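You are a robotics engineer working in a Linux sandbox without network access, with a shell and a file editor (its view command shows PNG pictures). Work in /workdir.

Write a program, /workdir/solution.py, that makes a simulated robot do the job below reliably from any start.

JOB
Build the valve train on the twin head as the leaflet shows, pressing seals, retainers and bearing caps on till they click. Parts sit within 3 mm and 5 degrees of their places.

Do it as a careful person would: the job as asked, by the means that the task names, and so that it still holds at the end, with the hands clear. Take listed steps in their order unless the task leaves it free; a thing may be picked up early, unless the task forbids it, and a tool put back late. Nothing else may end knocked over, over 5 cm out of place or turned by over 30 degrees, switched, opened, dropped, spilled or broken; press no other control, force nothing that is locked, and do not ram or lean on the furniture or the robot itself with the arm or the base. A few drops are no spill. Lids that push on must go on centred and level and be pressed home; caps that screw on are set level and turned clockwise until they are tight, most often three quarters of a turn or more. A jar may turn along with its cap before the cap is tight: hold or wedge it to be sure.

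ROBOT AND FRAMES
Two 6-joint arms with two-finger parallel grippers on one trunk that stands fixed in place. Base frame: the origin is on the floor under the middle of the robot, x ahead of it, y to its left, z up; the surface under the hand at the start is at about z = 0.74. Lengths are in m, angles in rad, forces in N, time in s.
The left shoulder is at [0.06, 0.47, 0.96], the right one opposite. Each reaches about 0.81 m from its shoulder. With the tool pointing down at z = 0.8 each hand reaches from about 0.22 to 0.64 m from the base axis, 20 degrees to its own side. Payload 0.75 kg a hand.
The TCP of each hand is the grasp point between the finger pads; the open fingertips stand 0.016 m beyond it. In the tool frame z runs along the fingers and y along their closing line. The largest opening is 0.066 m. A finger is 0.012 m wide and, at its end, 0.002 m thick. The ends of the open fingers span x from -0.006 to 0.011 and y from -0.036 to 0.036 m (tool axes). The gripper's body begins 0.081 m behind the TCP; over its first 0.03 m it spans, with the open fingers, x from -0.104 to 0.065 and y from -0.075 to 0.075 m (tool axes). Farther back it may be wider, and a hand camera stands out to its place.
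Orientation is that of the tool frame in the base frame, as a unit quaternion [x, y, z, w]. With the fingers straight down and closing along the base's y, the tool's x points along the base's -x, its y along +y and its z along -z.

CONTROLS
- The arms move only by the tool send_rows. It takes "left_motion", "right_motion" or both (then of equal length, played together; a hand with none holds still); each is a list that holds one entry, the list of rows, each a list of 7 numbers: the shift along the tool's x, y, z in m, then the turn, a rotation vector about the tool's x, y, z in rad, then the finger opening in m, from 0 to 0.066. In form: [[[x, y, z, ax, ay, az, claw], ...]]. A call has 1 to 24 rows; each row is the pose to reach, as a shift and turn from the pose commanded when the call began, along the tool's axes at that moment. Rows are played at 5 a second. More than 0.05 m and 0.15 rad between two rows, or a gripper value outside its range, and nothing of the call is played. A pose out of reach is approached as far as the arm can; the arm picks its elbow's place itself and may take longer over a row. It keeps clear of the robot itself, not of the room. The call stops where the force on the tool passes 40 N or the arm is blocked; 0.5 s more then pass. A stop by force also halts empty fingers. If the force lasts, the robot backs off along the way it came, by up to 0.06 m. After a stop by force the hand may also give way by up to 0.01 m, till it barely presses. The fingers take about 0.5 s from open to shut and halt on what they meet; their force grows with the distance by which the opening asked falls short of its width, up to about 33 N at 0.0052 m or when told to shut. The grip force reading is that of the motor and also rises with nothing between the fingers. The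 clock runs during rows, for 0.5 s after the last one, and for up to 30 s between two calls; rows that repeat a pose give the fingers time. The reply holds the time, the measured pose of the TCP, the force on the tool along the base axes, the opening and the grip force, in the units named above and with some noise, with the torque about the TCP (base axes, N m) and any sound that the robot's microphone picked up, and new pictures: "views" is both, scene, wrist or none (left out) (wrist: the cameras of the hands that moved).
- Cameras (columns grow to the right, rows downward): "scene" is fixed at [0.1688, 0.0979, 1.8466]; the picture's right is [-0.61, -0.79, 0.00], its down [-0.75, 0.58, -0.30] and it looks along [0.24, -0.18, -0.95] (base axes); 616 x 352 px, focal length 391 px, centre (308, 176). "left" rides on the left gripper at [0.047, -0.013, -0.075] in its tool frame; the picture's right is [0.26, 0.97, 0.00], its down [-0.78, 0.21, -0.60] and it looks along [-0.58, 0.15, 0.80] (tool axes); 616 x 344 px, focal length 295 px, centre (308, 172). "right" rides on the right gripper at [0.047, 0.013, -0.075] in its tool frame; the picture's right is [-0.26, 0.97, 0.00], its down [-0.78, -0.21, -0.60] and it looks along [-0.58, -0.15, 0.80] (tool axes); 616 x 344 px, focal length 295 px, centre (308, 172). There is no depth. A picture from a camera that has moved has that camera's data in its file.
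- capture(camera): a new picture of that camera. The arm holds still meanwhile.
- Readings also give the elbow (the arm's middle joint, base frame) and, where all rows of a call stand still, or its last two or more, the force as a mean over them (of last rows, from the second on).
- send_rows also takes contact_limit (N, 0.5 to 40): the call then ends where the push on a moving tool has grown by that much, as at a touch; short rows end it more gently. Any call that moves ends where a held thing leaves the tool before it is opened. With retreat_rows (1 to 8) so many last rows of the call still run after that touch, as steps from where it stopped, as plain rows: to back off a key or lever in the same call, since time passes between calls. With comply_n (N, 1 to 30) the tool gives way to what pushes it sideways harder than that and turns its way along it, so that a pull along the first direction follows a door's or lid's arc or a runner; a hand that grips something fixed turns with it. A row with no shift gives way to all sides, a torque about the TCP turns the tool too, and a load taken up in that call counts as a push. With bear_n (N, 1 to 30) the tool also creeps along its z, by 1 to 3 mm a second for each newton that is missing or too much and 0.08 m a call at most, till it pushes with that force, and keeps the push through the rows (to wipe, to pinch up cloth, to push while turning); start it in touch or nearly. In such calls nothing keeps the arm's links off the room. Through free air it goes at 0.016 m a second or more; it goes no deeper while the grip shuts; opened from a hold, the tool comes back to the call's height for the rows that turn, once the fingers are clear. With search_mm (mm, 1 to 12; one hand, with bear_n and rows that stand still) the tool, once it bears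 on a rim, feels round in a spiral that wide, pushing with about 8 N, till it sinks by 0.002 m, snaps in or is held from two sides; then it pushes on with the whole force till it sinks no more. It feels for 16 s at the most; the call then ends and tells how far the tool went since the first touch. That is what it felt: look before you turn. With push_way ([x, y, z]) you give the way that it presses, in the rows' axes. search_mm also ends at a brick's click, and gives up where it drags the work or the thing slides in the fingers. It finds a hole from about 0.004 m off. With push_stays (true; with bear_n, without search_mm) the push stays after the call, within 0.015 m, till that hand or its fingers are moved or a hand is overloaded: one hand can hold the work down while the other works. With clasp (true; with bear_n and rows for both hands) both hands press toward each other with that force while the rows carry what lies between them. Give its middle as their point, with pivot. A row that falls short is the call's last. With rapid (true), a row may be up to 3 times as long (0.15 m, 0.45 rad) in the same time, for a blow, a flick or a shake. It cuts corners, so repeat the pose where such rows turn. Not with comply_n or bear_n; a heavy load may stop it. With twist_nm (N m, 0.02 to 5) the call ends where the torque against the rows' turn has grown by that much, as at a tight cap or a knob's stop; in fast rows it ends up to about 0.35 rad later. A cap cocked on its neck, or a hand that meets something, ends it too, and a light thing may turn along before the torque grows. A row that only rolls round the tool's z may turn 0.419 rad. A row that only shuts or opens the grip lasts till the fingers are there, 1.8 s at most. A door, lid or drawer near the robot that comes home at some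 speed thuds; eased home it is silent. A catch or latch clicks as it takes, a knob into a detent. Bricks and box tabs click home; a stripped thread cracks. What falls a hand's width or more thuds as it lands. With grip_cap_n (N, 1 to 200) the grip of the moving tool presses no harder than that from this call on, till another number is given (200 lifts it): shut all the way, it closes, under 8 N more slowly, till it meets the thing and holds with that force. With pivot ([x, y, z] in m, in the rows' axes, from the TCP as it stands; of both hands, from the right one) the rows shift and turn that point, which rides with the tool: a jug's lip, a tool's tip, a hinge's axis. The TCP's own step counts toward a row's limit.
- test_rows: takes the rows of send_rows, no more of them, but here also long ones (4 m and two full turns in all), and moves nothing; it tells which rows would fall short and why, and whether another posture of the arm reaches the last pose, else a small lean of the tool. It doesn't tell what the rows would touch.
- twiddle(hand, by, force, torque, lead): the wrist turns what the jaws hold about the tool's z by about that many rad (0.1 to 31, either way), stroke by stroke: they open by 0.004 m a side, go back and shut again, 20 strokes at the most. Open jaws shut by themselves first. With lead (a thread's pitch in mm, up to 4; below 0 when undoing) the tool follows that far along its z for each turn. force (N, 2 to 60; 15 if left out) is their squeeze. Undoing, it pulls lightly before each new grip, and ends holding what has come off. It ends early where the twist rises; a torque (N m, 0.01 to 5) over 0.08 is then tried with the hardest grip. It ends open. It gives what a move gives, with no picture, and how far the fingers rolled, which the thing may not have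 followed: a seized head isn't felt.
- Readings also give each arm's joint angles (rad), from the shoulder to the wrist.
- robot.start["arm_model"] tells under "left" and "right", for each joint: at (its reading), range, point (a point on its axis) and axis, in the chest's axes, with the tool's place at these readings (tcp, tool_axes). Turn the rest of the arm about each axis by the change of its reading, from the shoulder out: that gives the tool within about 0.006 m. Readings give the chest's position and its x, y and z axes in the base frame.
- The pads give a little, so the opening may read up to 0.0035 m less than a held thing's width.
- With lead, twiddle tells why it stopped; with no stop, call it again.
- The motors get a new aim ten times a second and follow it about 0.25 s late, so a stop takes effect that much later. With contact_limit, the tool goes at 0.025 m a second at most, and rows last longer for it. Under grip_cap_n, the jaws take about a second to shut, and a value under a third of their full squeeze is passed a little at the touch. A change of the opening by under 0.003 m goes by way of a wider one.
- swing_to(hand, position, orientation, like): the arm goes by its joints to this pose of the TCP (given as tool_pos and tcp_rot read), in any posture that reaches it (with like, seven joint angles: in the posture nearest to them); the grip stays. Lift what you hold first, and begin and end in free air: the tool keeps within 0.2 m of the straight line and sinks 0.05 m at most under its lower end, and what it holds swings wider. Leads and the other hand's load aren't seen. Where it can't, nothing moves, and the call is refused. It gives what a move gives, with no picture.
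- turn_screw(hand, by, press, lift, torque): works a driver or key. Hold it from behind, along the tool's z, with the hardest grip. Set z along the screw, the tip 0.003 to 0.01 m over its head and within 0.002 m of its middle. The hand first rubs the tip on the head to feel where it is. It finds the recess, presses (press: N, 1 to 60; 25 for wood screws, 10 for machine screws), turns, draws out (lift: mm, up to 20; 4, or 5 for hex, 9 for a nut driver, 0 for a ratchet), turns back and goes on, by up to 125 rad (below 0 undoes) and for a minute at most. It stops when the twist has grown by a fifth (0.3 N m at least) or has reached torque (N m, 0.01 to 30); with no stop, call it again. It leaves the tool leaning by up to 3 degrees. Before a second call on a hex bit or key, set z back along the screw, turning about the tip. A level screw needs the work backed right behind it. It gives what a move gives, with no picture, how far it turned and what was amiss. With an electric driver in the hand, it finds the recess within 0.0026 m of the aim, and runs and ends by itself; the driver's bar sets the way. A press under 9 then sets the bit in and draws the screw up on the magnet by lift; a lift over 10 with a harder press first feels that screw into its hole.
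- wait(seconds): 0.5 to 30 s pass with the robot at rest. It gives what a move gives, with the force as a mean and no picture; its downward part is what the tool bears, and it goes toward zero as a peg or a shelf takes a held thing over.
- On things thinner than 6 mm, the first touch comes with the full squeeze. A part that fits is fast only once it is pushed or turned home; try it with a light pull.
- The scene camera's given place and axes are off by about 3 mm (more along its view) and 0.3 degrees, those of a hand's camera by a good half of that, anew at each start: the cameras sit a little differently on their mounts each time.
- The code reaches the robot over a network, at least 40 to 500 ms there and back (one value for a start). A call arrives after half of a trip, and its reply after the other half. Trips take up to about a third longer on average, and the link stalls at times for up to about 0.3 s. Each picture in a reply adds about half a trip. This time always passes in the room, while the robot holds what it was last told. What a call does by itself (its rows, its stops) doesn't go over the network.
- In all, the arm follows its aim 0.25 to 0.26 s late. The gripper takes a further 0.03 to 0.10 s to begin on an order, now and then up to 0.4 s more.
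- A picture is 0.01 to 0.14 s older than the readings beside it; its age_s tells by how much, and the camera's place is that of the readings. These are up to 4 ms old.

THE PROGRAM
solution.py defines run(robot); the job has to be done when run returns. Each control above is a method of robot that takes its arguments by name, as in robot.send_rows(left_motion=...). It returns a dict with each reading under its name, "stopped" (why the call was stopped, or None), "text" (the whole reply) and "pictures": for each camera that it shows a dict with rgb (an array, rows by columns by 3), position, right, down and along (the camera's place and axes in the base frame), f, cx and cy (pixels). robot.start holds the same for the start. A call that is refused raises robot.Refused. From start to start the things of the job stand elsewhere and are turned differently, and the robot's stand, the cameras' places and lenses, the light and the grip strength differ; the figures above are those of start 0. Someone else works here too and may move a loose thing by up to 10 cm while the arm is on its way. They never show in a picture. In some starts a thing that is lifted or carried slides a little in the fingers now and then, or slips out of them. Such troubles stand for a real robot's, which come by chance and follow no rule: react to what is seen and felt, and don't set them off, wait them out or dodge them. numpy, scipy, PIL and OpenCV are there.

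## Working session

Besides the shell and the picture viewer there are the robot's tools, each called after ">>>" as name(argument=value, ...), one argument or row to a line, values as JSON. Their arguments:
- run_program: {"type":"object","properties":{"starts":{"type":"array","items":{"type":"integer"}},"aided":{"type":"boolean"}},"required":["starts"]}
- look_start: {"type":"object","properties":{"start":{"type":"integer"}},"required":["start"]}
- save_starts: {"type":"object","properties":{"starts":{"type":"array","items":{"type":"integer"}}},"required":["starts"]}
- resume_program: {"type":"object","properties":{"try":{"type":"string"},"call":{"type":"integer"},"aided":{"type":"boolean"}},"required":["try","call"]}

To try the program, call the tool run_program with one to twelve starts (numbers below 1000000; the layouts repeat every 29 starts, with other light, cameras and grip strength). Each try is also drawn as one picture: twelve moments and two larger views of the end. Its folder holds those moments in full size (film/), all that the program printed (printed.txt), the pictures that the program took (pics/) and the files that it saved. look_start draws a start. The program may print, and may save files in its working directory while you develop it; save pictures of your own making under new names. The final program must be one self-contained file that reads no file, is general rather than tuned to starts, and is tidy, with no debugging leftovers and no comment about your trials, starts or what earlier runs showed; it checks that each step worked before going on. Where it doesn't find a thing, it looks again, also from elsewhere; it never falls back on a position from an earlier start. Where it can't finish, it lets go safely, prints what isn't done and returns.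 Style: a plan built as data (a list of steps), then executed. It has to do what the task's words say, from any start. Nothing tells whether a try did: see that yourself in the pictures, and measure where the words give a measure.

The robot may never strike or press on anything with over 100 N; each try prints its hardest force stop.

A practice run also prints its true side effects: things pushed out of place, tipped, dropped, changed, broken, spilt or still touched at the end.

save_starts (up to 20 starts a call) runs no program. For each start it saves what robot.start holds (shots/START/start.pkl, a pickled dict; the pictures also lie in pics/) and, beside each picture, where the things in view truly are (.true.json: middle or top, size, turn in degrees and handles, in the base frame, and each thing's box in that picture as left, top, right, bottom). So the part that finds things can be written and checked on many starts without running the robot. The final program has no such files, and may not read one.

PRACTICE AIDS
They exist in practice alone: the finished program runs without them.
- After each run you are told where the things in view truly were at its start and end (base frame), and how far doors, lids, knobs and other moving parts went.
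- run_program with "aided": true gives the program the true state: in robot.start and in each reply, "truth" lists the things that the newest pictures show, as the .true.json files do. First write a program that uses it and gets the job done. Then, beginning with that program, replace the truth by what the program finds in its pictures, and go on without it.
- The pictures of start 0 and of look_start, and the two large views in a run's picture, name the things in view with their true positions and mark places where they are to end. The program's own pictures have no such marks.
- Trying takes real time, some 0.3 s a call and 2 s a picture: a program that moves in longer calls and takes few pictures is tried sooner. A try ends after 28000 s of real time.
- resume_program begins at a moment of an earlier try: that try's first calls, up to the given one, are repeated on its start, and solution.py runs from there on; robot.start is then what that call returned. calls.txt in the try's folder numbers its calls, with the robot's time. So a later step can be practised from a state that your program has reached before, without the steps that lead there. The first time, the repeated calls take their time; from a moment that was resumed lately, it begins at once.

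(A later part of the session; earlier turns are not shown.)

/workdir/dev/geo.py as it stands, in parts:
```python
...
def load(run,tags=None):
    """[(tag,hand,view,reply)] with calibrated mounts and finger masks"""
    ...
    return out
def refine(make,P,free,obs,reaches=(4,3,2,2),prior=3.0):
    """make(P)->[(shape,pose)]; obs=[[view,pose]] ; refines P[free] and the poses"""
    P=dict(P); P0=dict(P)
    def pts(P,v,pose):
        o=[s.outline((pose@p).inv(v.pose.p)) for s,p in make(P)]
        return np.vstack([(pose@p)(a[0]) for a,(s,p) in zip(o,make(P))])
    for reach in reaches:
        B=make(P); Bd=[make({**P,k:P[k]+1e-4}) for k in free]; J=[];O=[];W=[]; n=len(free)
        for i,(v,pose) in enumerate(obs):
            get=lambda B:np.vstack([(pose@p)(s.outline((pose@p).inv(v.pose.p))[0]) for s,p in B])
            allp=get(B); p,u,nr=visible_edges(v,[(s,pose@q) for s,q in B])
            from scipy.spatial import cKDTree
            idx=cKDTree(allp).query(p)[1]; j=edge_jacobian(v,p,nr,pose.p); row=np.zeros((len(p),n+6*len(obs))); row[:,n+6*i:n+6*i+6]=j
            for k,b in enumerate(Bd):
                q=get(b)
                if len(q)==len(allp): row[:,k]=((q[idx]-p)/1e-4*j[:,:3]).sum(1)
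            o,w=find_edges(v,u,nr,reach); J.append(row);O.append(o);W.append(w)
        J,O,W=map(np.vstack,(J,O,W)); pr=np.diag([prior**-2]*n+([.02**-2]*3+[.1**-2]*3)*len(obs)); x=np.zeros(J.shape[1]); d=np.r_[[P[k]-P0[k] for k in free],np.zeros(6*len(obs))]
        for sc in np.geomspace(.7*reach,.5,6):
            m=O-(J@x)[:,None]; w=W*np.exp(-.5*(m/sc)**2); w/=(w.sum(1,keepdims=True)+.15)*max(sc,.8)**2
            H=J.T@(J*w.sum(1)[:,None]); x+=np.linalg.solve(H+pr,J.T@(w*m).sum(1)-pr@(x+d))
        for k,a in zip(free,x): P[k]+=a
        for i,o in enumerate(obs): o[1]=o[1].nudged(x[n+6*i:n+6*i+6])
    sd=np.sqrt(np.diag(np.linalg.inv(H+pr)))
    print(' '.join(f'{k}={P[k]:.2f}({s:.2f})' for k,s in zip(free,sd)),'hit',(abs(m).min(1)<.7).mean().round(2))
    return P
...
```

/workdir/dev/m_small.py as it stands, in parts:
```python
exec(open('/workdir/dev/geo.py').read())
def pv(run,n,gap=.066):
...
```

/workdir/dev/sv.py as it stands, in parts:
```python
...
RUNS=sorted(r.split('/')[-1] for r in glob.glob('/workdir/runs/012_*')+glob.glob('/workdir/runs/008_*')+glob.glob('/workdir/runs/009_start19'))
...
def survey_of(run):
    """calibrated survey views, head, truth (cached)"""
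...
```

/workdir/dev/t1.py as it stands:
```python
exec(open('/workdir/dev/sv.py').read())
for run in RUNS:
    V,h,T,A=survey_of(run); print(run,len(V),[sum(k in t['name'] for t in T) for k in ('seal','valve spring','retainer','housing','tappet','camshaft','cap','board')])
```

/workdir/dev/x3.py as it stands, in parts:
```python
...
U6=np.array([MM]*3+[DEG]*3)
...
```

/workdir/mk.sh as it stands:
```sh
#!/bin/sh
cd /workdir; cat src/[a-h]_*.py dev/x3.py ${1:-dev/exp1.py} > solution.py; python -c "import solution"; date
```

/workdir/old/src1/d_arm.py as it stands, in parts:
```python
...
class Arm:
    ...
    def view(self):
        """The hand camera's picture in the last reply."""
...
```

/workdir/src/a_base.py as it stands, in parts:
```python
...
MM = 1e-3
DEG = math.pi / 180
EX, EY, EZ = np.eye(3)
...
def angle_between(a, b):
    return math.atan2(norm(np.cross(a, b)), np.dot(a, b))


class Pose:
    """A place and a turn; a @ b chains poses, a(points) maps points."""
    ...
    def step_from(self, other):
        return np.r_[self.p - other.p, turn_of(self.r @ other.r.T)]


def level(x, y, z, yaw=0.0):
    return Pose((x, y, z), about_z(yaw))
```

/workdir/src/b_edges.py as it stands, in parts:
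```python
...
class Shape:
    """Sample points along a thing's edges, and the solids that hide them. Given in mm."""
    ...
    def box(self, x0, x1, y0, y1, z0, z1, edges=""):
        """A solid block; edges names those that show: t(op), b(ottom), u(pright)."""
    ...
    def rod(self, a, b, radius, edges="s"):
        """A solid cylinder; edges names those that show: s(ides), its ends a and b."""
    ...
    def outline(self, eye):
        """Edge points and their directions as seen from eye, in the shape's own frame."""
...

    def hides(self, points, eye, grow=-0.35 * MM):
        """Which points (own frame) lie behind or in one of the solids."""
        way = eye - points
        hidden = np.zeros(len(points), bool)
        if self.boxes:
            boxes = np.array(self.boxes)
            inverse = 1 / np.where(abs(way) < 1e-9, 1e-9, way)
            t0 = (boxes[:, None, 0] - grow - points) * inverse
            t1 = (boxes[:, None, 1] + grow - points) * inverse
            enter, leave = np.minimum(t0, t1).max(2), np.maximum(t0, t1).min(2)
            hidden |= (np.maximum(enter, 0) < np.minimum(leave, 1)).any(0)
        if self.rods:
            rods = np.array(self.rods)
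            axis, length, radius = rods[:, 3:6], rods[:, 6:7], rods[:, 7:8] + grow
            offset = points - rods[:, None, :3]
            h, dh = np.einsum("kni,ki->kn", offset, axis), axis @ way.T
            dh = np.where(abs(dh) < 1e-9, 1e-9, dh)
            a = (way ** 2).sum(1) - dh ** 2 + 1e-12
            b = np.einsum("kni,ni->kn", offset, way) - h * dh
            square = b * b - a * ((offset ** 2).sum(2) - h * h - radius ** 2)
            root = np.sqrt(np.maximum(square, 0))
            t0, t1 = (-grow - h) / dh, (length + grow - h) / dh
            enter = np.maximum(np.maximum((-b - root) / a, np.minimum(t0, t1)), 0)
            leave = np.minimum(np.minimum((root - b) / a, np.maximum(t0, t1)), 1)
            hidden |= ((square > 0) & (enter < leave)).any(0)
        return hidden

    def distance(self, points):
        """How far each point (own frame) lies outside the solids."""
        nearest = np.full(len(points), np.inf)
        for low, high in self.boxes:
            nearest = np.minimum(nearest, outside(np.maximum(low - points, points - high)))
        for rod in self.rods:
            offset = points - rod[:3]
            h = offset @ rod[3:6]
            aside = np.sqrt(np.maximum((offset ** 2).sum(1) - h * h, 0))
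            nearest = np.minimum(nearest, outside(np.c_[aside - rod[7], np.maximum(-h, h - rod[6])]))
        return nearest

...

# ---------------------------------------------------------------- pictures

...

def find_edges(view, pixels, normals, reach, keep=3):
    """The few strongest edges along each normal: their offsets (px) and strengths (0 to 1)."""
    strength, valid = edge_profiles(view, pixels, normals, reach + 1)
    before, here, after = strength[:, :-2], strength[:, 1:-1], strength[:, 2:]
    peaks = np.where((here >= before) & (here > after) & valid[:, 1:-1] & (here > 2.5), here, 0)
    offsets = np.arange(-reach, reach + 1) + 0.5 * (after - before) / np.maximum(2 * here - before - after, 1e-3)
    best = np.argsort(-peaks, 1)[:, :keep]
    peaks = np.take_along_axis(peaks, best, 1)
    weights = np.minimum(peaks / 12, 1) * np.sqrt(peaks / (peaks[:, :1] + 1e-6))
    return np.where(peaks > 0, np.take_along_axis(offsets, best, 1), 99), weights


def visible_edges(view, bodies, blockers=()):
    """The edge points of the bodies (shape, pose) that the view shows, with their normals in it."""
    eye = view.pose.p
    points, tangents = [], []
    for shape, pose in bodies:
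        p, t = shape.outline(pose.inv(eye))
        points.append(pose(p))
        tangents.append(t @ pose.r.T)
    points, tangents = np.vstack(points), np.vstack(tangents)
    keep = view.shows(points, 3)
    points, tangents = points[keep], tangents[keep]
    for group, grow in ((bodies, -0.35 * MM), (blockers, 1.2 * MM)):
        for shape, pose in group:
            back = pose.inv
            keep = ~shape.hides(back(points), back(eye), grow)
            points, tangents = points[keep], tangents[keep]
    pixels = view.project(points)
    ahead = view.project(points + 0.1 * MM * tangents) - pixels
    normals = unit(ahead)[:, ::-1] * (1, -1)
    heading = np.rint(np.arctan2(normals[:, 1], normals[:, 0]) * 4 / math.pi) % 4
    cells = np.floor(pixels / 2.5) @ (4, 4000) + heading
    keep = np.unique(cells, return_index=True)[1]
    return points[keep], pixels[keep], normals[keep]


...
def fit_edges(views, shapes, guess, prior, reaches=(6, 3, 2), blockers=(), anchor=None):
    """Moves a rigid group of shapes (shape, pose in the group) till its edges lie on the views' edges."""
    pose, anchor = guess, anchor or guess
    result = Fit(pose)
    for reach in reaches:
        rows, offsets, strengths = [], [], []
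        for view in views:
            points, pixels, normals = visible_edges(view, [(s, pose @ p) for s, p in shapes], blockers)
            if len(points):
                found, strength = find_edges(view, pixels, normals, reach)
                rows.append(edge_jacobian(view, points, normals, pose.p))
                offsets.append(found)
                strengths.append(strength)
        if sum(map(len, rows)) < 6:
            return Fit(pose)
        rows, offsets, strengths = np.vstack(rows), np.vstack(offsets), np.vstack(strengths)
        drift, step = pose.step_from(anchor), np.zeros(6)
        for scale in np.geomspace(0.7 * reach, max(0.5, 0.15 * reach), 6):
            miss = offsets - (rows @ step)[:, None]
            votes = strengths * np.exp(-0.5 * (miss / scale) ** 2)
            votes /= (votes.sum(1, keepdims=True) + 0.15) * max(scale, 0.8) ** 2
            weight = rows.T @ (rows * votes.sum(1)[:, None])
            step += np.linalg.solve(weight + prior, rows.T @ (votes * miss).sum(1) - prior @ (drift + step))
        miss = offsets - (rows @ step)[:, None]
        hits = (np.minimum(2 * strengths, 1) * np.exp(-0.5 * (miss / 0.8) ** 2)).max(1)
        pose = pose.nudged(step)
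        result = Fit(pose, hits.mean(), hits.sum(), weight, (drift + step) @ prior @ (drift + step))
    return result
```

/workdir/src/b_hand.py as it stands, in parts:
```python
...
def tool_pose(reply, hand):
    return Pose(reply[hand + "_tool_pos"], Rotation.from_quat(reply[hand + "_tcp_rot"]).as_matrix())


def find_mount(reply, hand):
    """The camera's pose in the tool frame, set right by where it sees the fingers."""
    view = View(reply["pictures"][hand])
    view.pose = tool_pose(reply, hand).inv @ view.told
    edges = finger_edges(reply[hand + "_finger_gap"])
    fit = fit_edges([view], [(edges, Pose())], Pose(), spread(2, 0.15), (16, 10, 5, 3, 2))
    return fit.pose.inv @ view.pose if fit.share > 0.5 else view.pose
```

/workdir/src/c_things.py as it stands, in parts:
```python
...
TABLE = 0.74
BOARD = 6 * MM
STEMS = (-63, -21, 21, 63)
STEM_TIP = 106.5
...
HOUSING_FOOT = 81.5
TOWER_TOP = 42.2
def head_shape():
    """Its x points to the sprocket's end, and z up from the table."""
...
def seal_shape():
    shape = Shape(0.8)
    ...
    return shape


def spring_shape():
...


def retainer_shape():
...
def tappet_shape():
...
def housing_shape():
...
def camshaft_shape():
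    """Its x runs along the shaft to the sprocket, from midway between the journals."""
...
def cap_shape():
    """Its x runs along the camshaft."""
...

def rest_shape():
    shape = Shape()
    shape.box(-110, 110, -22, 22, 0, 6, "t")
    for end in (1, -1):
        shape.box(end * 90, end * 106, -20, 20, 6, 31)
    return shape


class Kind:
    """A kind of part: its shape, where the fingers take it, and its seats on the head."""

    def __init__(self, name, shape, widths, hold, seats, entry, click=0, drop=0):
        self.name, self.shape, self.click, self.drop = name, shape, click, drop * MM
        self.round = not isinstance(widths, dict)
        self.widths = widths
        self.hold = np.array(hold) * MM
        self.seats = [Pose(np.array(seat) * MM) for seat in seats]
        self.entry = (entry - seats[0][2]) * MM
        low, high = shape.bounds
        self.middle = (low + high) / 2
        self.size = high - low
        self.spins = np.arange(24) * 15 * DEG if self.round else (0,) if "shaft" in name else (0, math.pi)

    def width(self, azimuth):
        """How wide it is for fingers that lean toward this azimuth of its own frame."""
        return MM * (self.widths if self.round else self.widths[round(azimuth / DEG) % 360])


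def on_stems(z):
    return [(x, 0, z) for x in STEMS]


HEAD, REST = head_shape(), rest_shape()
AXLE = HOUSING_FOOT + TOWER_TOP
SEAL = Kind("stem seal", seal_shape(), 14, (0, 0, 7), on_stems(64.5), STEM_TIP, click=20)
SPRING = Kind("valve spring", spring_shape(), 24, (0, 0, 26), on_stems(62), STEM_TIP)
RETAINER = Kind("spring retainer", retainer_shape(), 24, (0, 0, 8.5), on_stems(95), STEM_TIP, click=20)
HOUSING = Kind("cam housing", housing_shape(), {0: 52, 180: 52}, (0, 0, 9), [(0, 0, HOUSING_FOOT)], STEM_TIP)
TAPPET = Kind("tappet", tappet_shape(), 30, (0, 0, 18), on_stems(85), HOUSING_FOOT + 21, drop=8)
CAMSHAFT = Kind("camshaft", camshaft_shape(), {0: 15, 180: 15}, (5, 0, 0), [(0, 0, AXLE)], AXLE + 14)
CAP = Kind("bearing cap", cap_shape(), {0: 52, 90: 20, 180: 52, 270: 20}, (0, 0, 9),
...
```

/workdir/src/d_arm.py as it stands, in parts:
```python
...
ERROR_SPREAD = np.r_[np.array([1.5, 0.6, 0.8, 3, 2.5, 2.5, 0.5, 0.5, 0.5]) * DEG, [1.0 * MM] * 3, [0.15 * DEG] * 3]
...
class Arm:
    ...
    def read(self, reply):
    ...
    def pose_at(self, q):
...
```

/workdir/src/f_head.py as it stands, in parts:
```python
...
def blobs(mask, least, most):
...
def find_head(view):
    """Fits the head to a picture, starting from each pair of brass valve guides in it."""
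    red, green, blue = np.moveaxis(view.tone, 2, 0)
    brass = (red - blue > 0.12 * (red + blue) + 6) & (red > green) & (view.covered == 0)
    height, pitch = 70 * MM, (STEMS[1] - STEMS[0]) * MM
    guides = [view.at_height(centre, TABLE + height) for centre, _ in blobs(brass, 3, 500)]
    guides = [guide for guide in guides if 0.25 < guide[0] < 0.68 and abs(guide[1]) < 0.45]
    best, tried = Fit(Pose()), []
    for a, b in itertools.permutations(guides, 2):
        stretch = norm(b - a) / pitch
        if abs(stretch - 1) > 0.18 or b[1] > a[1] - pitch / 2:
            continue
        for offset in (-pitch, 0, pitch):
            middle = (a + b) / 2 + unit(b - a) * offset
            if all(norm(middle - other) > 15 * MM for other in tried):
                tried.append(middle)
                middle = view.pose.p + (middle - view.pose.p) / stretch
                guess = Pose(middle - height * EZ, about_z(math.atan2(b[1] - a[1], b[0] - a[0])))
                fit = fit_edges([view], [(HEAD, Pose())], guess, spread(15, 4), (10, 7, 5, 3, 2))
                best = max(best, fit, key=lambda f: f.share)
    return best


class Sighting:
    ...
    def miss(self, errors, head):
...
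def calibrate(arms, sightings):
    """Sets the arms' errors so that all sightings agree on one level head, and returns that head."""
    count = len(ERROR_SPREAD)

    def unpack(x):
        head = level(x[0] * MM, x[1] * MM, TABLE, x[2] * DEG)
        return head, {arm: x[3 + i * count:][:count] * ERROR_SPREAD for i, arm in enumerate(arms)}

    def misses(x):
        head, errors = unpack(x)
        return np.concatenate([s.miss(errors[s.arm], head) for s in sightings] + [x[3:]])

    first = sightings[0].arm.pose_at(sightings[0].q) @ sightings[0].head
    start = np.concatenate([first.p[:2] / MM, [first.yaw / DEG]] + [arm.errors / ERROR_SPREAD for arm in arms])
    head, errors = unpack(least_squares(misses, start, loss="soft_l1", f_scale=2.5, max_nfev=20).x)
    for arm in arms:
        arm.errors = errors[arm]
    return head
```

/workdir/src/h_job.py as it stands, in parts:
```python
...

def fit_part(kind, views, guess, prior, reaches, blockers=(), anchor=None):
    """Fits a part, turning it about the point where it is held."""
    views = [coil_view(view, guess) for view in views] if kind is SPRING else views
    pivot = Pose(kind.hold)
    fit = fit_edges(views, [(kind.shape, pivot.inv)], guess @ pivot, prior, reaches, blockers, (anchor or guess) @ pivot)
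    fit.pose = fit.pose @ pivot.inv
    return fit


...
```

View /workdir/v/a.png

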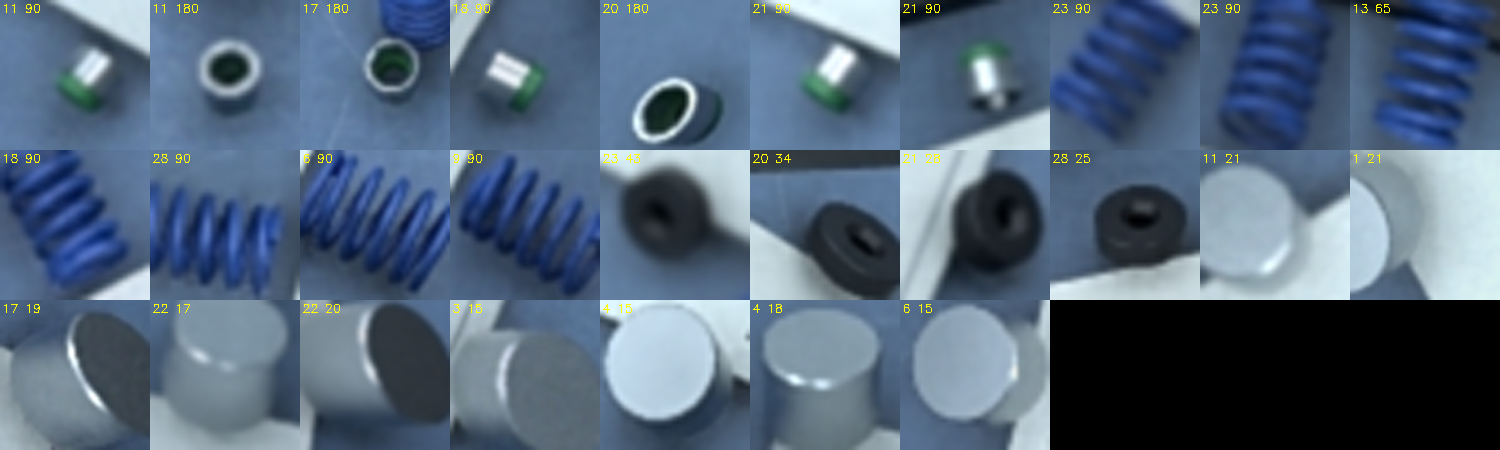

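```bash
cd /workdir; python - <<'E'
s=open('src/b_edges.py').read()
a=s.index('    def hides('); b=s.index('    def distance(')
s=s[:a]+'''    def front(self, points, eye, grow=0.0):
        """How far along the way from each point to the eye (own frame) the last solid ends; -1 where none is met."""
        way = eye - points
        spans = [(np.zeros((1, len(points))), np.full((1, len(points)), -1.0))]
        if self.boxes:
            boxes = np.array(self.boxes)
            inverse = 1 / np.where(abs(way) < 1e-9, 1e-9, way)
            t0 = (boxes[:, None, 0] - grow - points) * inverse
            t1 = (boxes[:, None, 1] + grow - points) * inverse
            spans.append((np.minimum(t0, t1).max(2), np.maximum(t0, t1).min(2)))
        if self.rods:
            rods = np.array(self.rods)
            axis, length, radius = rods[:, 3:6], rods[:, 6:7], rods[:, 7:8] + grow
            offset = points - rods[:, None, :3]
            h, dh = np.einsum("kni,ki->kn", offset, axis), axis @ way.T
            dh = np.where(abs(dh) < 1e-9, 1e-9, dh)
            a = (way ** 2).sum(1) - dh ** 2 + 1e-12
            b = np.einsum("kni,ni->kn", offset, way) - h * dh
            root = np.sqrt(np.maximum(b * b - a * ((offset ** 2).sum(2) - h * h - radius ** 2), 0))
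            t0, t1 = (-grow - h) / dh, (length + grow - h) / dh
            spans.append((np.maximum((-b - root) / a, np.minimum(t0, t1)), np.minimum((root - b) / a, np.maximum(t0, t1))))
        enter, leave = (np.vstack(ends) for ends in zip(*spans))
        return np.where(np.maximum(enter, 0) < np.minimum(leave, 1), leave, -1).max(0)

'''+s[b:]
a=s.index('# ---------------------------------------------------------------- pictures'); b=s.index('def find_edges(')
s=s[:a]+'''def hidden(points, eye, bodies, grow=0.0):
    """Which points lie behind or in one of the bodies (shape, pose)."""
    result = np.zeros(len(points), bool)
    for shape, pose in bodies:
        back = pose.inv
        result |= shape.front(back(points), back(eye), grow) >= 0
    return result


# ---------------------------------------------------------------- pictures

MAT_COLOUR = np.array([100.0, 130.0, 165.0])


def ramp(value, zero, one):
    return np.clip((value - zero) / (one - zero), 0, 1)


def contrast(tone, a, b):
    return (tone[..., a] - tone[..., b]) / (tone[..., a] + tone[..., b] + 20)


# Paints: each turns a picture in nominal light, with so many pixels to the metre, into one that brings something out.

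def plain(tone, scale):
    return tone


def lightened(tone, scale):
    return 23 * np.sqrt(tone)


def rubber_edges(tone, scale):
    light = lightened(tone, scale)
    return np.dstack([2.2 * (light[..., 1] - light[..., 2]), 0.8 * light[..., 1]])


def rubber(tone, scale):
    return ramp(contrast(tone, 1, 2), -0.06, 0.03) * ramp(contrast(tone, 1, 0), 0.06, 0.14)


def coil(tone, scale):
    """The blue of springs, closed up between the coils."""
    size = int(np.clip(11 * MM * scale, 3, 35)) | 1
    blue = (255 * ramp(contrast(tone, 2, 1), 0.14, 0.25)).astype(np.uint8)
    closed = cv2.morphologyEx(blue, cv2.MORPH_CLOSE, cv2.getStructuringElement(cv2.MORPH_ELLIPSE, (size, size)))
    return closed.astype(np.float32) / 255


def coil_edges(tone, scale):
    return 80 * cv2.GaussianBlur(coil(tone, scale), (0, 0), 0.7)


def black(tone, scale):
    return ramp(tone[..., 2], 140, 105) * ramp(contrast(tone, 2, 0), 0.23, 0.18) * ramp(contrast(tone, 1, 2), 0.03, 0)


def grey(tone, scale):
    return ramp(contrast(tone, 2, 0), 0.2, 0.14)


def white(tone, scale):
    return grey(tone, scale) * ramp(tone[..., 1], 140, 180)


def brass(tone, scale):
    return ramp(contrast(tone, 0, 2), 0.08, 0.2) * (tone[..., 0] > 0.9 * tone[..., 1])


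class View:
    """A picture with its camera's pose (x right, y down, z along)."""

    def __init__(self, picture):
        self.rgb = np.asarray(picture["rgb"], np.uint8)
        self.f = float(picture["f"])
        self.centre = np.array([picture["cx"] - 0.5, picture["cy"] - 0.5])
        u, _, v = np.linalg.svd(np.array([picture["right"], picture["down"], picture["along"]], float).T)
        self.pose = Pose(picture["position"], u @ v)
        self.covered = np.zeros(self.rgb.shape[:2], np.uint8)
        self.mat = MAT_COLOUR

    def project(self, points):
        local = (np.asarray(points) - self.pose.p) @ self.pose.r
        depth = np.maximum(local[..., 2:], 1e-3)
        return local[..., :2] / depth * self.f + self.centre

    def scale(self, point):
        """Pixels to the metre at a point."""
        return self.f / max((point - self.pose.p) @ self.pose.r[:, 2], 0.02)

    def ray(self, pixels):
        flat = (np.asarray(pixels, float) - self.centre) / self.f
        return np.concatenate([flat, np.ones(flat.shape[:-1] + (1,))], -1) @ self.pose.r.T

    def at_height(self, pixels, z):
        rays = self.ray(pixels)
        return self.pose.p + rays * (z - self.pose.p[2]) / np.minimum(rays[..., 2:], -1e-3)

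    def open_at(self, pixels, margin=2):
        """Which pixels lie in the picture and are not behind a finger."""
        h, w = self.covered.shape
        u, v = np.moveaxis(np.rint(np.clip(pixels, -1, 1e4)).astype(int), -1, 0)
        inside = (u >= margin) & (v >= margin) & (u < w - margin) & (v < h - margin)
        return inside & (self.covered[np.clip(v, 0, h - 1), np.clip(u, 0, w - 1)] == 0)

    def shows(self, points, margin=2):
        return self.open_at(self.project(points), margin)

    def painted(self, paint, scale, low=(0, 0), high=(None, None)):
        tone = self.rgb[low[1]:high[1], low[0]:high[0]] * (MAT_COLOUR / self.mat).astype(np.float32)
        return paint(cv2.GaussianBlur(tone, (0, 0), 0.7), scale)

    def sample(self, pixels, paint, scale):
        """The painted picture at the pixels (rows, ..., 2)."""
        flat, size, margin = pixels.reshape(-1, 2), np.array(self.rgb.shape[1::-1]), 4 + 8 * MM * scale
        low = np.clip(flat.min(0) - margin, 0, size - 2).astype(int)
        image = self.painted(paint, scale, low, np.clip(flat.max(0) + margin, low + 2, size).astype(int))
        places = (pixels - low).astype(np.float32).reshape(len(pixels), -1, 2)
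        found = cv2.remap(image, places, None, cv2.INTER_LINEAR, borderMode=cv2.BORDER_REPLICATE)
        return found.reshape(pixels.shape[:-1] + image.shape[2:])

    def balance(self, usual):
        """Takes the mat's colour as the measure of the light; the usual one where little mat shows."""
        pixels = self.rgb[::4, ::4][self.covered[::4, ::4] == 0] + 1.0
        red, green, blue = pixels.T
        matlike = (blue > 1.35 * red) & (blue < 2.2 * red) & (blue > 1.1 * green) & (blue < 1.5 * green) & (green > 60)
        self.mat = np.median(pixels[matlike], 0) if matlike.sum() > 500 else usual


def edge_profiles(view, pixels, normals, reach, paint, scale):
    """How strong an edge lies across each normal, at whole pixels from -reach to reach."""
    spots = pixels[:, None] + np.arange(-reach - 1, reach + 2)[:, None] * normals[:, None]
    lanes = spots[:, :, None] + np.array([-1, 0, 1])[:, None] * (normals[:, ::-1] * (1, -1))[:, None, None]
    values = view.sample(lanes, paint, scale).reshape(lanes.shape[:3] + (-1,))
    ahead, aside = values[:, 2:] - values[:, :-2], values[:, :, 2] - values[:, :, 0]
    across = np.sqrt(((3 * ahead[:, :, 0] + 10 * ahead[:, :, 1] + 3 * ahead[:, :, 2]) ** 2).mean(2)) / 32
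    along = np.sqrt(((3 * aside[:, :-2] + 10 * aside[:, 1:-1] + 3 * aside[:, 2:]) ** 2).mean(2)) / 32
    return across, (along < 0.55 * across + 0.5) & view.open_at(spots[:, 1:-1], 1)


'''+s[b:]
s=s.replace("def find_edges(view, pixels, normals, reach, keep=3):","def find_edges(view, pixels, normals, reach, paint, scale, keep=3):").replace("edge_profiles(view, pixels, normals, reach + 1)","edge_profiles(view, pixels, normals, reach + 1, paint, scale)")
s=s.replace('''        for shape, pose in group:
            back = pose.inv
            keep = ~shape.hides(back(points), back(eye), grow)
            points, tangents = points[keep], tangents[keep]
''','''        keep = ~hidden(points, eye, group, grow)
        points, tangents = points[keep], tangents[keep]
''')
s=s.replace("blockers=(), anchor=None):\n    \"\"\"Moves","blockers=(), anchor=None, paint=plain):\n    \"\"\"Moves").replace("find_edges(view, pixels, normals, reach)\n","find_edges(view, pixels, normals, reach, paint, view.scale(pose.p))\n")
open('src/b_edges.py','w').write(s)
s=open('src/b_hand.py').read().replace("tool_pose(reply, hand).inv @ view.told","tool_pose(reply, hand).inv @ view.pose"); open('src/b_hand.py','w').write(s)
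s=open('src/f_head.py').read()
s=s.replace('''    red, green, blue = np.moveaxis(view.tone, 2, 0)
    brass = (red - blue > 0.12 * (red + blue) + 6) & (red > green) & (view.covered == 0)
''','''    yellow = (view.painted(brass, 0) > 0.4) & (view.covered == 0)
''').replace("blobs(brass, 3, 500)","blobs(yellow, 3, 500)")
open('src/f_head.py','w').write(s)
s=open('dev/geo.py').read()
s=s.replace("[a-h]_*.py","[a-i]_*.py").replace("def refine(make,P,free,obs,reaches=(4,3,2,2),prior=3.0):","def refine(make,P,free,obs,reaches=(4,3,2,2),prior=3.0,paint=plain,pp=(.02,.1)):").replace("find_edges(v,u,nr,reach)","find_edges(v,u,nr,reach,paint,v.scale(pose.p))").replace("([.02**-2]*3+[.1**-2]*3)","([pp[0]**-2]*3+[pp[1]**-2]*3)")
open('dev/geo.py','w').write(s)
E
sed -i 's/\[a-h\]/[a-i]/' mk.sh; git init -q . 2>/dev/null; mv src/h_job.py src/i_job.py; mkdir -p v/cal_old; mv v/cal_*.pkl v/cal_old/; time python dev/t1.py >/dev/null; python - <<'E'
import pickle,glob,numpy as np
for f in sorted(glob.glob('v/cal_0*.pkl')):
    a=pickle.load(open(f,'rb')); b=pickle.load(open(f.replace('v/','v/cal_old/'),'rb')); print(f[6:-4],((a[1]-b[1])*1000).round(1)[:2],np.abs(np.array(a[0])-b[0]).max().round(4),end='; ')
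E
grep -n "==" runs/009_start0/notes.txt | cut -c1-110; cat dev/m_small.py | head -30
```

```text
008_start0 [ 0. -0.] 0.0002; 008_start11 [ 0.  -0.1] 0.0003; 008_start19 [-0. -0.] 0.0002; 008_start23 [-16.6   9.9] 0.0346; 009_start19 [0.  0.1] 0.0003; 012_start1 [-0. -0.] 0.0001; 012_start13 [ 0.  -0.1] 0.0002; 012_start17 [ 0. -0.] 0.0002; 012_start18 [-0.1  0.1] 0.0004; 012_start20 [0.1 0. ] 0.0002; 012_start21 [-0. -0.] 0.0003; 012_start22 [-0.  -0.2] 0.0005; 012_start28 [-0.1 -0. ] 0.0004; 012_start3 [ 0.1 -0.1] 0.0004; 012_start4 [ 0.  -0.2] 0.0006; 012_start6 [-0.1 -0. ] 0.0005; 012_start9 [ 0. -0.] 0.0006; 2:[8 22s] == stem seal right cost 0.65 tilt 4.0 [31.6 -9.1 73.9] to [63.   0.  64.5]
22:[27 49s] == stem seal right cost 1.49 tilt 13.0 [28.5 11.7 73.9] to [21.   0.  64.5]
37:[41 73s] == stem seal left cost 1.8 tilt 13.0 [31.9 34.5 74.5] to [-63.    0.   64.5]
52:[57 102s] == stem seal left cost 2.42 tilt 22.0 [61.8 24.8 73.9] to [-21.    0.   64.5]
71:[75 127s] == valve spring left cost 0.39 tilt 13.0 [50.2 29.2 74.6] to [-63.   0.  62.]
88:[94 152s] == valve spring left cost 1.25 tilt 22.0 [56.9 27.8 74.6] to [-21.   0.  62.]
108:[113 195s] == valve spring left cost 2.66 tilt 30.0 [28.9 27.3 74. ] to [21.  0. 62.]
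118:[119 206s] == valve spring left cost 2.46 tilt 30.0 [35.9 20.  74.6] to [21.  0. 62.]
148:[134 228s] == spring retainer right cost 0.83 tilt 4.0 [35.4 -2.8 74. ] to [21.  0. 95.]
187:[155 259s] == spring retainer right cost 1.49 tilt 13.0 [37.1  8.1 74. ] to [-21.   0.  95.]
216:[169 281s] == spring retainer left cost 1.55 tilt 13.0 [38.1 31.3 74.6] to [-63.   0.  95.]
255:[190 311s] == spring retainer right cost 1.77 tilt 22.0 [58.4 -8.2 74. ] to [63.  0. 95.]
292:[209 343s] == cam housing right cost 0.95 tilt 4.0 [ 33.9 -33.4  74. ] to [ 0.   0.  81.5]
327:[227 365s] == tappet right cost 0.81 tilt 4.0 [33.1  2.4 74. ] to [63.  0. 85.]
362:[245 388s] == tappet left cost 1.86 tilt 13.0 [43.9 31.3 74.6] to [-63.   0.  85.]
396:[263 414s] == tappet left cost 2.86 tilt 22.0 [40.  41.3 74. ] to [-21.   0.  85.]
436:[285 451s] == tappet left cost 4.15 tilt 30.0 [29.2 20.  74. ] to [21.  0. 85.]
469:[302 475s] == camshaft right cost 0.86 tilt 13.0 [ 44.6 -35.5  77. ] to [  0.    0.  123.7]
504:[320 501s] == bearing cap right cost 0.4 tilt 4.0 [ 54.6 -33.7  74. ] to [ 98.2   0.  123.7]
542:[340 537s] == bearing cap right cost 1.53 tilt 22.0 [ 62.8 -15.6  74. ] to [35.5  6.  74. ]
560:[351 558s] == bearing cap left cost 0.8 tilt 13.0 [35.5  6.2 74. ] to [-98.2   0.  123.7]
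exec(open('/workdir/dev/geo.py').read())
def pv(run,n,gap=.066):
    P=json.load(open(f'/workdir/runs/{run}/pics/{n}.json')); P['rgb']=cv2.imread(f'/workdir/runs/{run}/pics/{n}.png')[...,::-1]; v=View(P)
    L=pickle.load(open('/workdir/shots/0/start.pkl','rb')); h=n[4:]; M=find_mount(L,h); cover_fingers(v,M,gap); return v
def at(v,u,w,z): return v.at_height([615-u,343-w],z)
def ob(n,u,w,z,h,run='005_start0'):
    v=pv(run,n); return [v,Pose(at(v,u,w,z+h*MM)-EZ*h*MM)]
def seal(P):
    g=type('g',(),P); s=Shape(1); s.rod((0,0,g.z0),(0,0,g.z1),g.R,'sab'); s.rod((0,0,g.z1),(0,0,13),g.r,'sb'); s.ring((0,0,13),g.h); return [(s,Pose())]
def ret(P):
    g=type('g',(),P); s=Shape(1); s.rod((0,0,g.z0),(0,0,11),g.R,'sab'); s.ring((0,0,11),g.h); return [(s,Pose())]
def tap(P):
    g=type('g',(),P); s=Shape(1); s.rod((0,0,g.z0),(0,0,23.5),g.R,'sab');  return [(s,Pose())]
def cap(P):
    g=type('g',(),P); s=Shape(1.2); s.box(-g.x,g.x,-g.y,g.y,g.z0,18,'tu')
    for k in (1,-1):
        s.ring((0,k*18,18),g.h); s.ring((k*g.x,0,g.za),g.a,(EY,EZ),(0,180)); s.line((-g.x,k*g.y,g.z0),(g.x,k*g.y,g.z0))
        for j in (1,-1): s.line((k*g.x,j*10,g.z0),(k*g.x,j*g.y,g.z0))
    return [(s,Pose())]
def cam(P):
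    g=type('g',(),P); s=Shape(1.5); X=lambda x:(x,0,0)
    xs=[-g.c0,-63-g.w,-63+g.w,-21-g.w,-21+g.w,21-g.w,21+g.w,63-g.w,63+g.w,g.c0]
    for a,b in zip(xs[::2],xs[1::2]): s.rod(X(a),X(b),g.r,'sab')
    for x in (-63,-21,21,63): s.rod(X(x-g.w),X(x+g.w),g.lr,'')
    for k in (1,-1): s.rod(X(k*g.c0),X(k*g.c1),g.cr,'ab'); s.rod(X(k*g.c1),X(k*g.j),g.jr,'sb')
    s.rod(X(g.j),X(g.s0),g.r,'s'); s.rod(X(g.s0),X(g.s1),g.sr,'sab'); s.rod(X(-g.e),X(-g.j),g.r,'a')
    return [(s,Pose())]
ims=[]
def go(make,P,free,obs,s=6):
    for o in obs: o[1]=fit_edges([o[0]],make(P),o[1],spread(6,2),(10,6,4,3)).pose
real	1m1.169s
user	1m0.103s
sys	0m1.045s
```

```bash
cd /workdir; cat > dev/t4.py <<'E'
exec(open('/workdir/dev/sv.py').read())
for run in sys.argv[1:]:
    V,h,T,A=survey_of(run); print(run,h.p*1000,h.yaw/DEG,[a.errors[:6]/DEG for a in A])
    for i,v in enumerate(V):
        f=find_head(v)
        if f.count: print(i,round(f.share,2),round(f.count),f.pose.step_from(h)/U6)
    print([t['centre'] for t in T][:3])
E
python dev/t4.py 008_start23 012_start21; python - <<'E'
import pickle,numpy as np
b=pickle.load(open('/workdir/v/cal_old/cal_008_start23.pkl','rb')); print(b[1],np.degrees(b[0])[:,:6].round(2))
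E
```

```text
008_start23 [456.9  -41.18 740.  ] -89.81231489768089 [array([ 0.94, -1.46,  1.42, -3.  ,  0.58, -2.16]), array([ 3.15, -0.56,  0.97, -3.25,  0.32,  3.1 ])]
6 0.55 504 [-3.9  -1.52 -1.78  0.25  2.62 -0.59]
7 0.68 703 [ 0.1  -2.29 -0.93  0.01  0.65  0.25]
9 0.7 744 [-0.72  1.3  -0.05 -0.01  0.3   0.28]
10 0.62 606 [-1.6   1.24 -0.26  0.42  2.58 -0.51]
11 0.69 794 [-0.06 -0.36  0.24  0.09  0.18  0.29]
12 0.61 591 [-0.51 -0.39  2.55  0.17  2.42 -0.37]
13 0.7 741 [ 0.05  0.46  0.81 -0.22  0.15  0.3 ]
[[0.53, 0.103, 0.758], [0.404, 0.224, 0.758], [0.554, 0.203, 0.764]]
012_start21 [372.29 -48.46 740.  ] -89.65717797031982 [array([ 1.21,  0.11, -0.38, -1.99,  2.  ,  2.71]), array([ 1.83,  0.33, -0.4 , -3.71,  0.01, -1.02])]
7 0.7 588 [-0.37  0.14 -0.15  0.07  0.13  0.02]
8 0.63 351 [ 0.33  0.33  0.75  0.05 -0.34 -0.14]
10 0.66 556 [ 0.65  0.49 -0.32  0.02 -0.47  0.06]
11 0.71 706 [ 0.88 -0.01 -0.18  0.11 -0.57 -0.03]
12 0.7 591 [-0.41 -0.8  -0.57 -0.15  0.27  0.05]
13 0.71 721 [-0.37  0.21  0.2   0.07  0.32  0.04]
[[0.509, 0.064, 0.758], [0.285, 0.33, 0.758], [0.529, 0.228, 0.758]]
[ 0.4734687  -0.05109808  0.74      ] [[ 0.22 -0.49  0.39 -1.7  -1.4  -3.25]
 [ 1.25  0.12 -0.08 -3.33  0.22  1.83]]
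```

```bash
cd /workdir; python - <<'E'
s=open('src/f_head.py').read()
a=s.index('    first = sightings[0]')
s=s[:a].replace('''    def misses(x):
        head, errors = unpack(x)
        return np.concatenate([s.miss(errors[s.arm], head) for s in sightings] + [x[3:]])
''','''    def misses(x):
        head, errors = unpack(x)
        return np.array([s.miss(errors[s.arm], head) for s in sightings])
''')+'''    seen = [s.arm.pose_at(s.q) @ s.head for s in sightings]
    seen = np.array([(*head.p[:2] / MM, head.yaw / DEG) for head in seen])
    x = np.concatenate([np.median(seen, 0)] + [arm.errors / ERROR_SPREAD for arm in arms])
    trust = np.full((len(sightings), 1), 0.3)
    for _ in range(5):
        x = least_squares(lambda x: np.r_[(trust * misses(x)).ravel(), x[3:]], x, method="lm", max_nfev=150).x
        trust = (1 + (misses(x) ** 2).sum(1, keepdims=True) / 25) ** -0.5
    head, errors = unpack(x)
    for arm in arms:
        arm.errors = errors[arm]
    return head


def labelled(head, views):
    """The head, turned round if the yellow label shows at its other end."""
    label = np.array([(x, y, 12) for x in range(63, 110, 5) for y in (-55, -52, -49)]) * MM

    def yellowness(pose):
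        spots = [(view, view.project(pose(label))) for view in views if view.shows(pose(label)).all()]
        return max((view.sample(pixels, brass, 0).mean() for view, pixels in spots), default=0)

    return max([head, head @ level(0, 0, 0, math.pi)], key=yellowness)
'''
open('src/f_head.py','w').write(s)

s=open('src/c_things.py').read()
a=s.index('def rest_shape'); 
s=s[:a]+'''def rest_shape():
    shape = Shape()
    shape.box(-110, 110, -22, 22, 0, 6, "t")
    for end in (1, -1):
        shape.box(end * 90, end * 106, -20, 20, 6, 31)
    return shape


def board_shape():
    shape = Shape(3.0)
    shape.box(-125, 125, -135, 135, 0, 6, "t")
    return shape


def seal_skin():
    """Where a seal is green, and where it is not."""
    green, other = Shape(), Shape()
    green.rod((0, 0, 9.2), (0, 0, 13), 6.2)
    green.rod((0, 0, 0.2), (0, 0, 1), 4.4)
    other.rod((0, 0, 0.3), (0, 0, 9.1), 7)
    other.rod((0, 0, 12), (0, 0, 13.1), 2.8)
    return green, other


class Looks:
    """How a thing shows: its shape, its colour and where it has it, and the height (mm) of its clearest outline."""

    def __init__(self, shape, colour, edges, rim, skin=None, symmetry=0):
        self.shape, self.colour, self.edges, self.rim = shape, colour, edges, rim * MM
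        self.skin = skin or (shape, Shape())
        self.round = not symmetry
        self.spins = np.arange(symmetry or 24) * 2 * math.pi / (symmetry or 24)
        low, high = shape.bounds
        self.middle, self.size = (low + high) / 2, high - low


class Kind(Looks):
    """A kind of part: how it looks, where the fingers take it, and its seats on the head."""

    def __init__(self, name, looks, widths, hold, seats, entry, click=False, drop=0):
        super().__init__(*looks)
        self.name, self.widths, self.click, self.drop = name, widths, click, drop * MM
        self.hold = np.array(hold) * MM
        self.seats = [Pose(np.array(seat) * MM) for seat in seats]
        self.entry = (entry - seats[0][2]) * MM

    def width(self, azimuth):
        """How wide it is for fingers that lean toward this azimuth of its own frame."""
        return MM * (self.widths if self.round else self.widths[round(azimuth / DEG) % 360])


def on_stems(z):
    return [(x, 0, z) for x in STEMS]


HEAD = head_shape()
BOARD = Looks(board_shape(), white, plain, 6, None, 2)
REST = Looks(rest_shape(), white, plain, 6, None, 2)
AXLE = HOUSING_FOOT + TOWER_TOP
SEAL = Kind("stem seal", (seal_shape(), rubber, rubber_edges, 12, seal_skin()), 14, (0, 0, 7), on_stems(64.5), STEM_TIP, click=True)
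SPRING = Kind("valve spring", (spring_shape(), coil, coil_edges, 18), 24, (0, 0, 26), on_stems(62), STEM_TIP)
RETAINER = Kind("spring retainer", (retainer_shape(), black, lightened, 11), 24, (0, 0, 8.5), on_stems(95), STEM_TIP, click=True)
HOUSING = Kind("cam housing", (housing_shape(), grey, plain, 21, None, 2), {0: 52, 180: 52}, (0, 0, 9), [(0, 0, HOUSING_FOOT)], STEM_TIP)
TAPPET = Kind("tappet", (tappet_shape(), grey, plain, 24), 30, (0, 0, 18), on_stems(85), HOUSING_FOOT + 21, drop=8)
CAMSHAFT = Kind("camshaft", (camshaft_shape(), grey, lightened, 0, None, 1), {0: 15, 180: 15}, (5, 0, 0), [(0, 0, AXLE)], AXLE + 14)
CAP = Kind("bearing cap", (cap_shape(), grey, plain, 18, None, 2), {0: 52, 90: 20, 180: 52, 270: 20}, (0, 0, 9),
           [(end * 98.2, 0, AXLE) for end in (1, -1)], AXLE + 7, click=True)
KINDS = (SEAL, SPRING, RETAINER, HOUSING, TAPPET, CAMSHAFT, CAP)


class Part:
    """A loose part, where it was last seen."""

    def __init__(self, kind, pose, score=1.0):
        self.kind, self.pose, self.score = kind, pose, score
        self.failures = 0

    @property
    def middle(self):
        return self.pose(self.kind.middle)

    @property
    def lean(self):
        return angle_between(self.pose.r[:, 2], EZ)
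'''
s=s.replace("BOARD = 6 * MM\n","")
open('src/c_things.py','w').write(s)
E
rm v/cal_0*.pkl; time python dev/t1.py >/dev/null; python - <<'E'
import pickle,glob,numpy as np
for f in sorted(glob.glob('v/cal_0*.pkl')):
    a=pickle.load(open(f,'rb')); b=pickle.load(open(f.replace('v/','v/cal_old/'),'rb')); print(f[6:-4],((a[1]-b[1])*1000).round(1)[:2],end='; ')
E
cat > dev/t5.py <<'E'
exec(open('/workdir/dev/sv.py').read())
for run in RUNS:
    V,h,T,A=survey_of(run)
    for t in T:
        if t['name'] in('kitting board','camshaft rest','camshaft') and run[-2:] in('17','t1','18','20','22','t6','t4','23','11'): print(run[9:],t['name'],t['centre'],t['size'],t['yaw'],t['tilt'],t['foot_top_z'])
E
python dev/t5.py
```

```text
008_start0 [ 0. -0.]; 008_start11 [ 0.  -0.1]; 008_start19 [-0.2  0. ]; 008_start23 [ 3.2 -4.1]; 009_start19 [-0.   0.1]; 012_start1 [-3.3  2.3]; 012_start13 [-0. -0.]; 012_start17 [-0. -0.]; 012_start18 [0.  0.2]; 012_start20 [0.1 0. ]; 012_start21 [-0.1 -0.2]; 012_start22 [-0.3  3.8]; 012_start28 [-0.1 -0. ]; 012_start3 [ 0.1 -0. ]; 012_start4 [ 1.5 10.2]; 012_start6 [-0.  0.]; 012_start9 [0.5 0.2]; 11 camshaft [0.566, -0.428, 0.756] [0.234, 0.042, 0.042] 73.0 11 [0.727, 0.785]
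23 camshaft [0.526, -0.338, 0.756] [0.234, 0.042, 0.042] 103.0 11 [0.727, 0.785]
1 camshaft [0.392, -0.387, 0.77] [0.234, 0.042, 0.042] -74.0 4 [0.748, 0.792]
1 camshaft rest [0.391, -0.382, 0.755] [0.22, 0.044, 0.031] -74.0 0 [0.74, 0.771]
1 kitting board [0.395, 0.25, 0.743] [0.25, 0.27, 0.006] -90.0 0 [0.74, 0.746]
17 camshaft [0.601, -0.403, 0.756] [0.234, 0.042, 0.042] 111.0 11 [0.727, 0.785]
17 kitting board [0.395, 0.3, 0.743] [0.25, 0.27, 0.006] -90.0 0 [0.74, 0.746]
17 camshaft rest [0.395, -0.3, 0.755] [0.22, 0.044, 0.031] -90.0 0 [0.74, 0.771]
18 camshaft [0.541, -0.187, 0.756] [0.234, 0.042, 0.042] -77.0 11 [0.727, 0.785]
18 kitting board [0.395, 0.35, 0.743] [0.25, 0.27, 0.006] -90.0 0 [0.74, 0.746]
18 camshaft rest [0.395, -0.25, 0.755] [0.22, 0.044, 0.031] -90.0 0 [0.74, 0.771]
20 camshaft [0.407, -0.272, 0.77] [0.234, 0.042, 0.042] -65.0 4 [0.748, 0.792]
22 camshaft [0.344, -0.255, 0.756] [0.234, 0.042, 0.042] -180.0 11 [0.727, 0.785]
4 camshaft [0.564, -0.291, 0.756] [0.234, 0.042, 0.042] 91.0 11 [0.727, 0.785]
6 camshaft [0.531, -0.087, 0.756] [0.234, 0.042, 0.042] 87.0 11 [0.727, 0.785]
real	1m7.977s
user	1m6.396s
sys	0m1.320s
```

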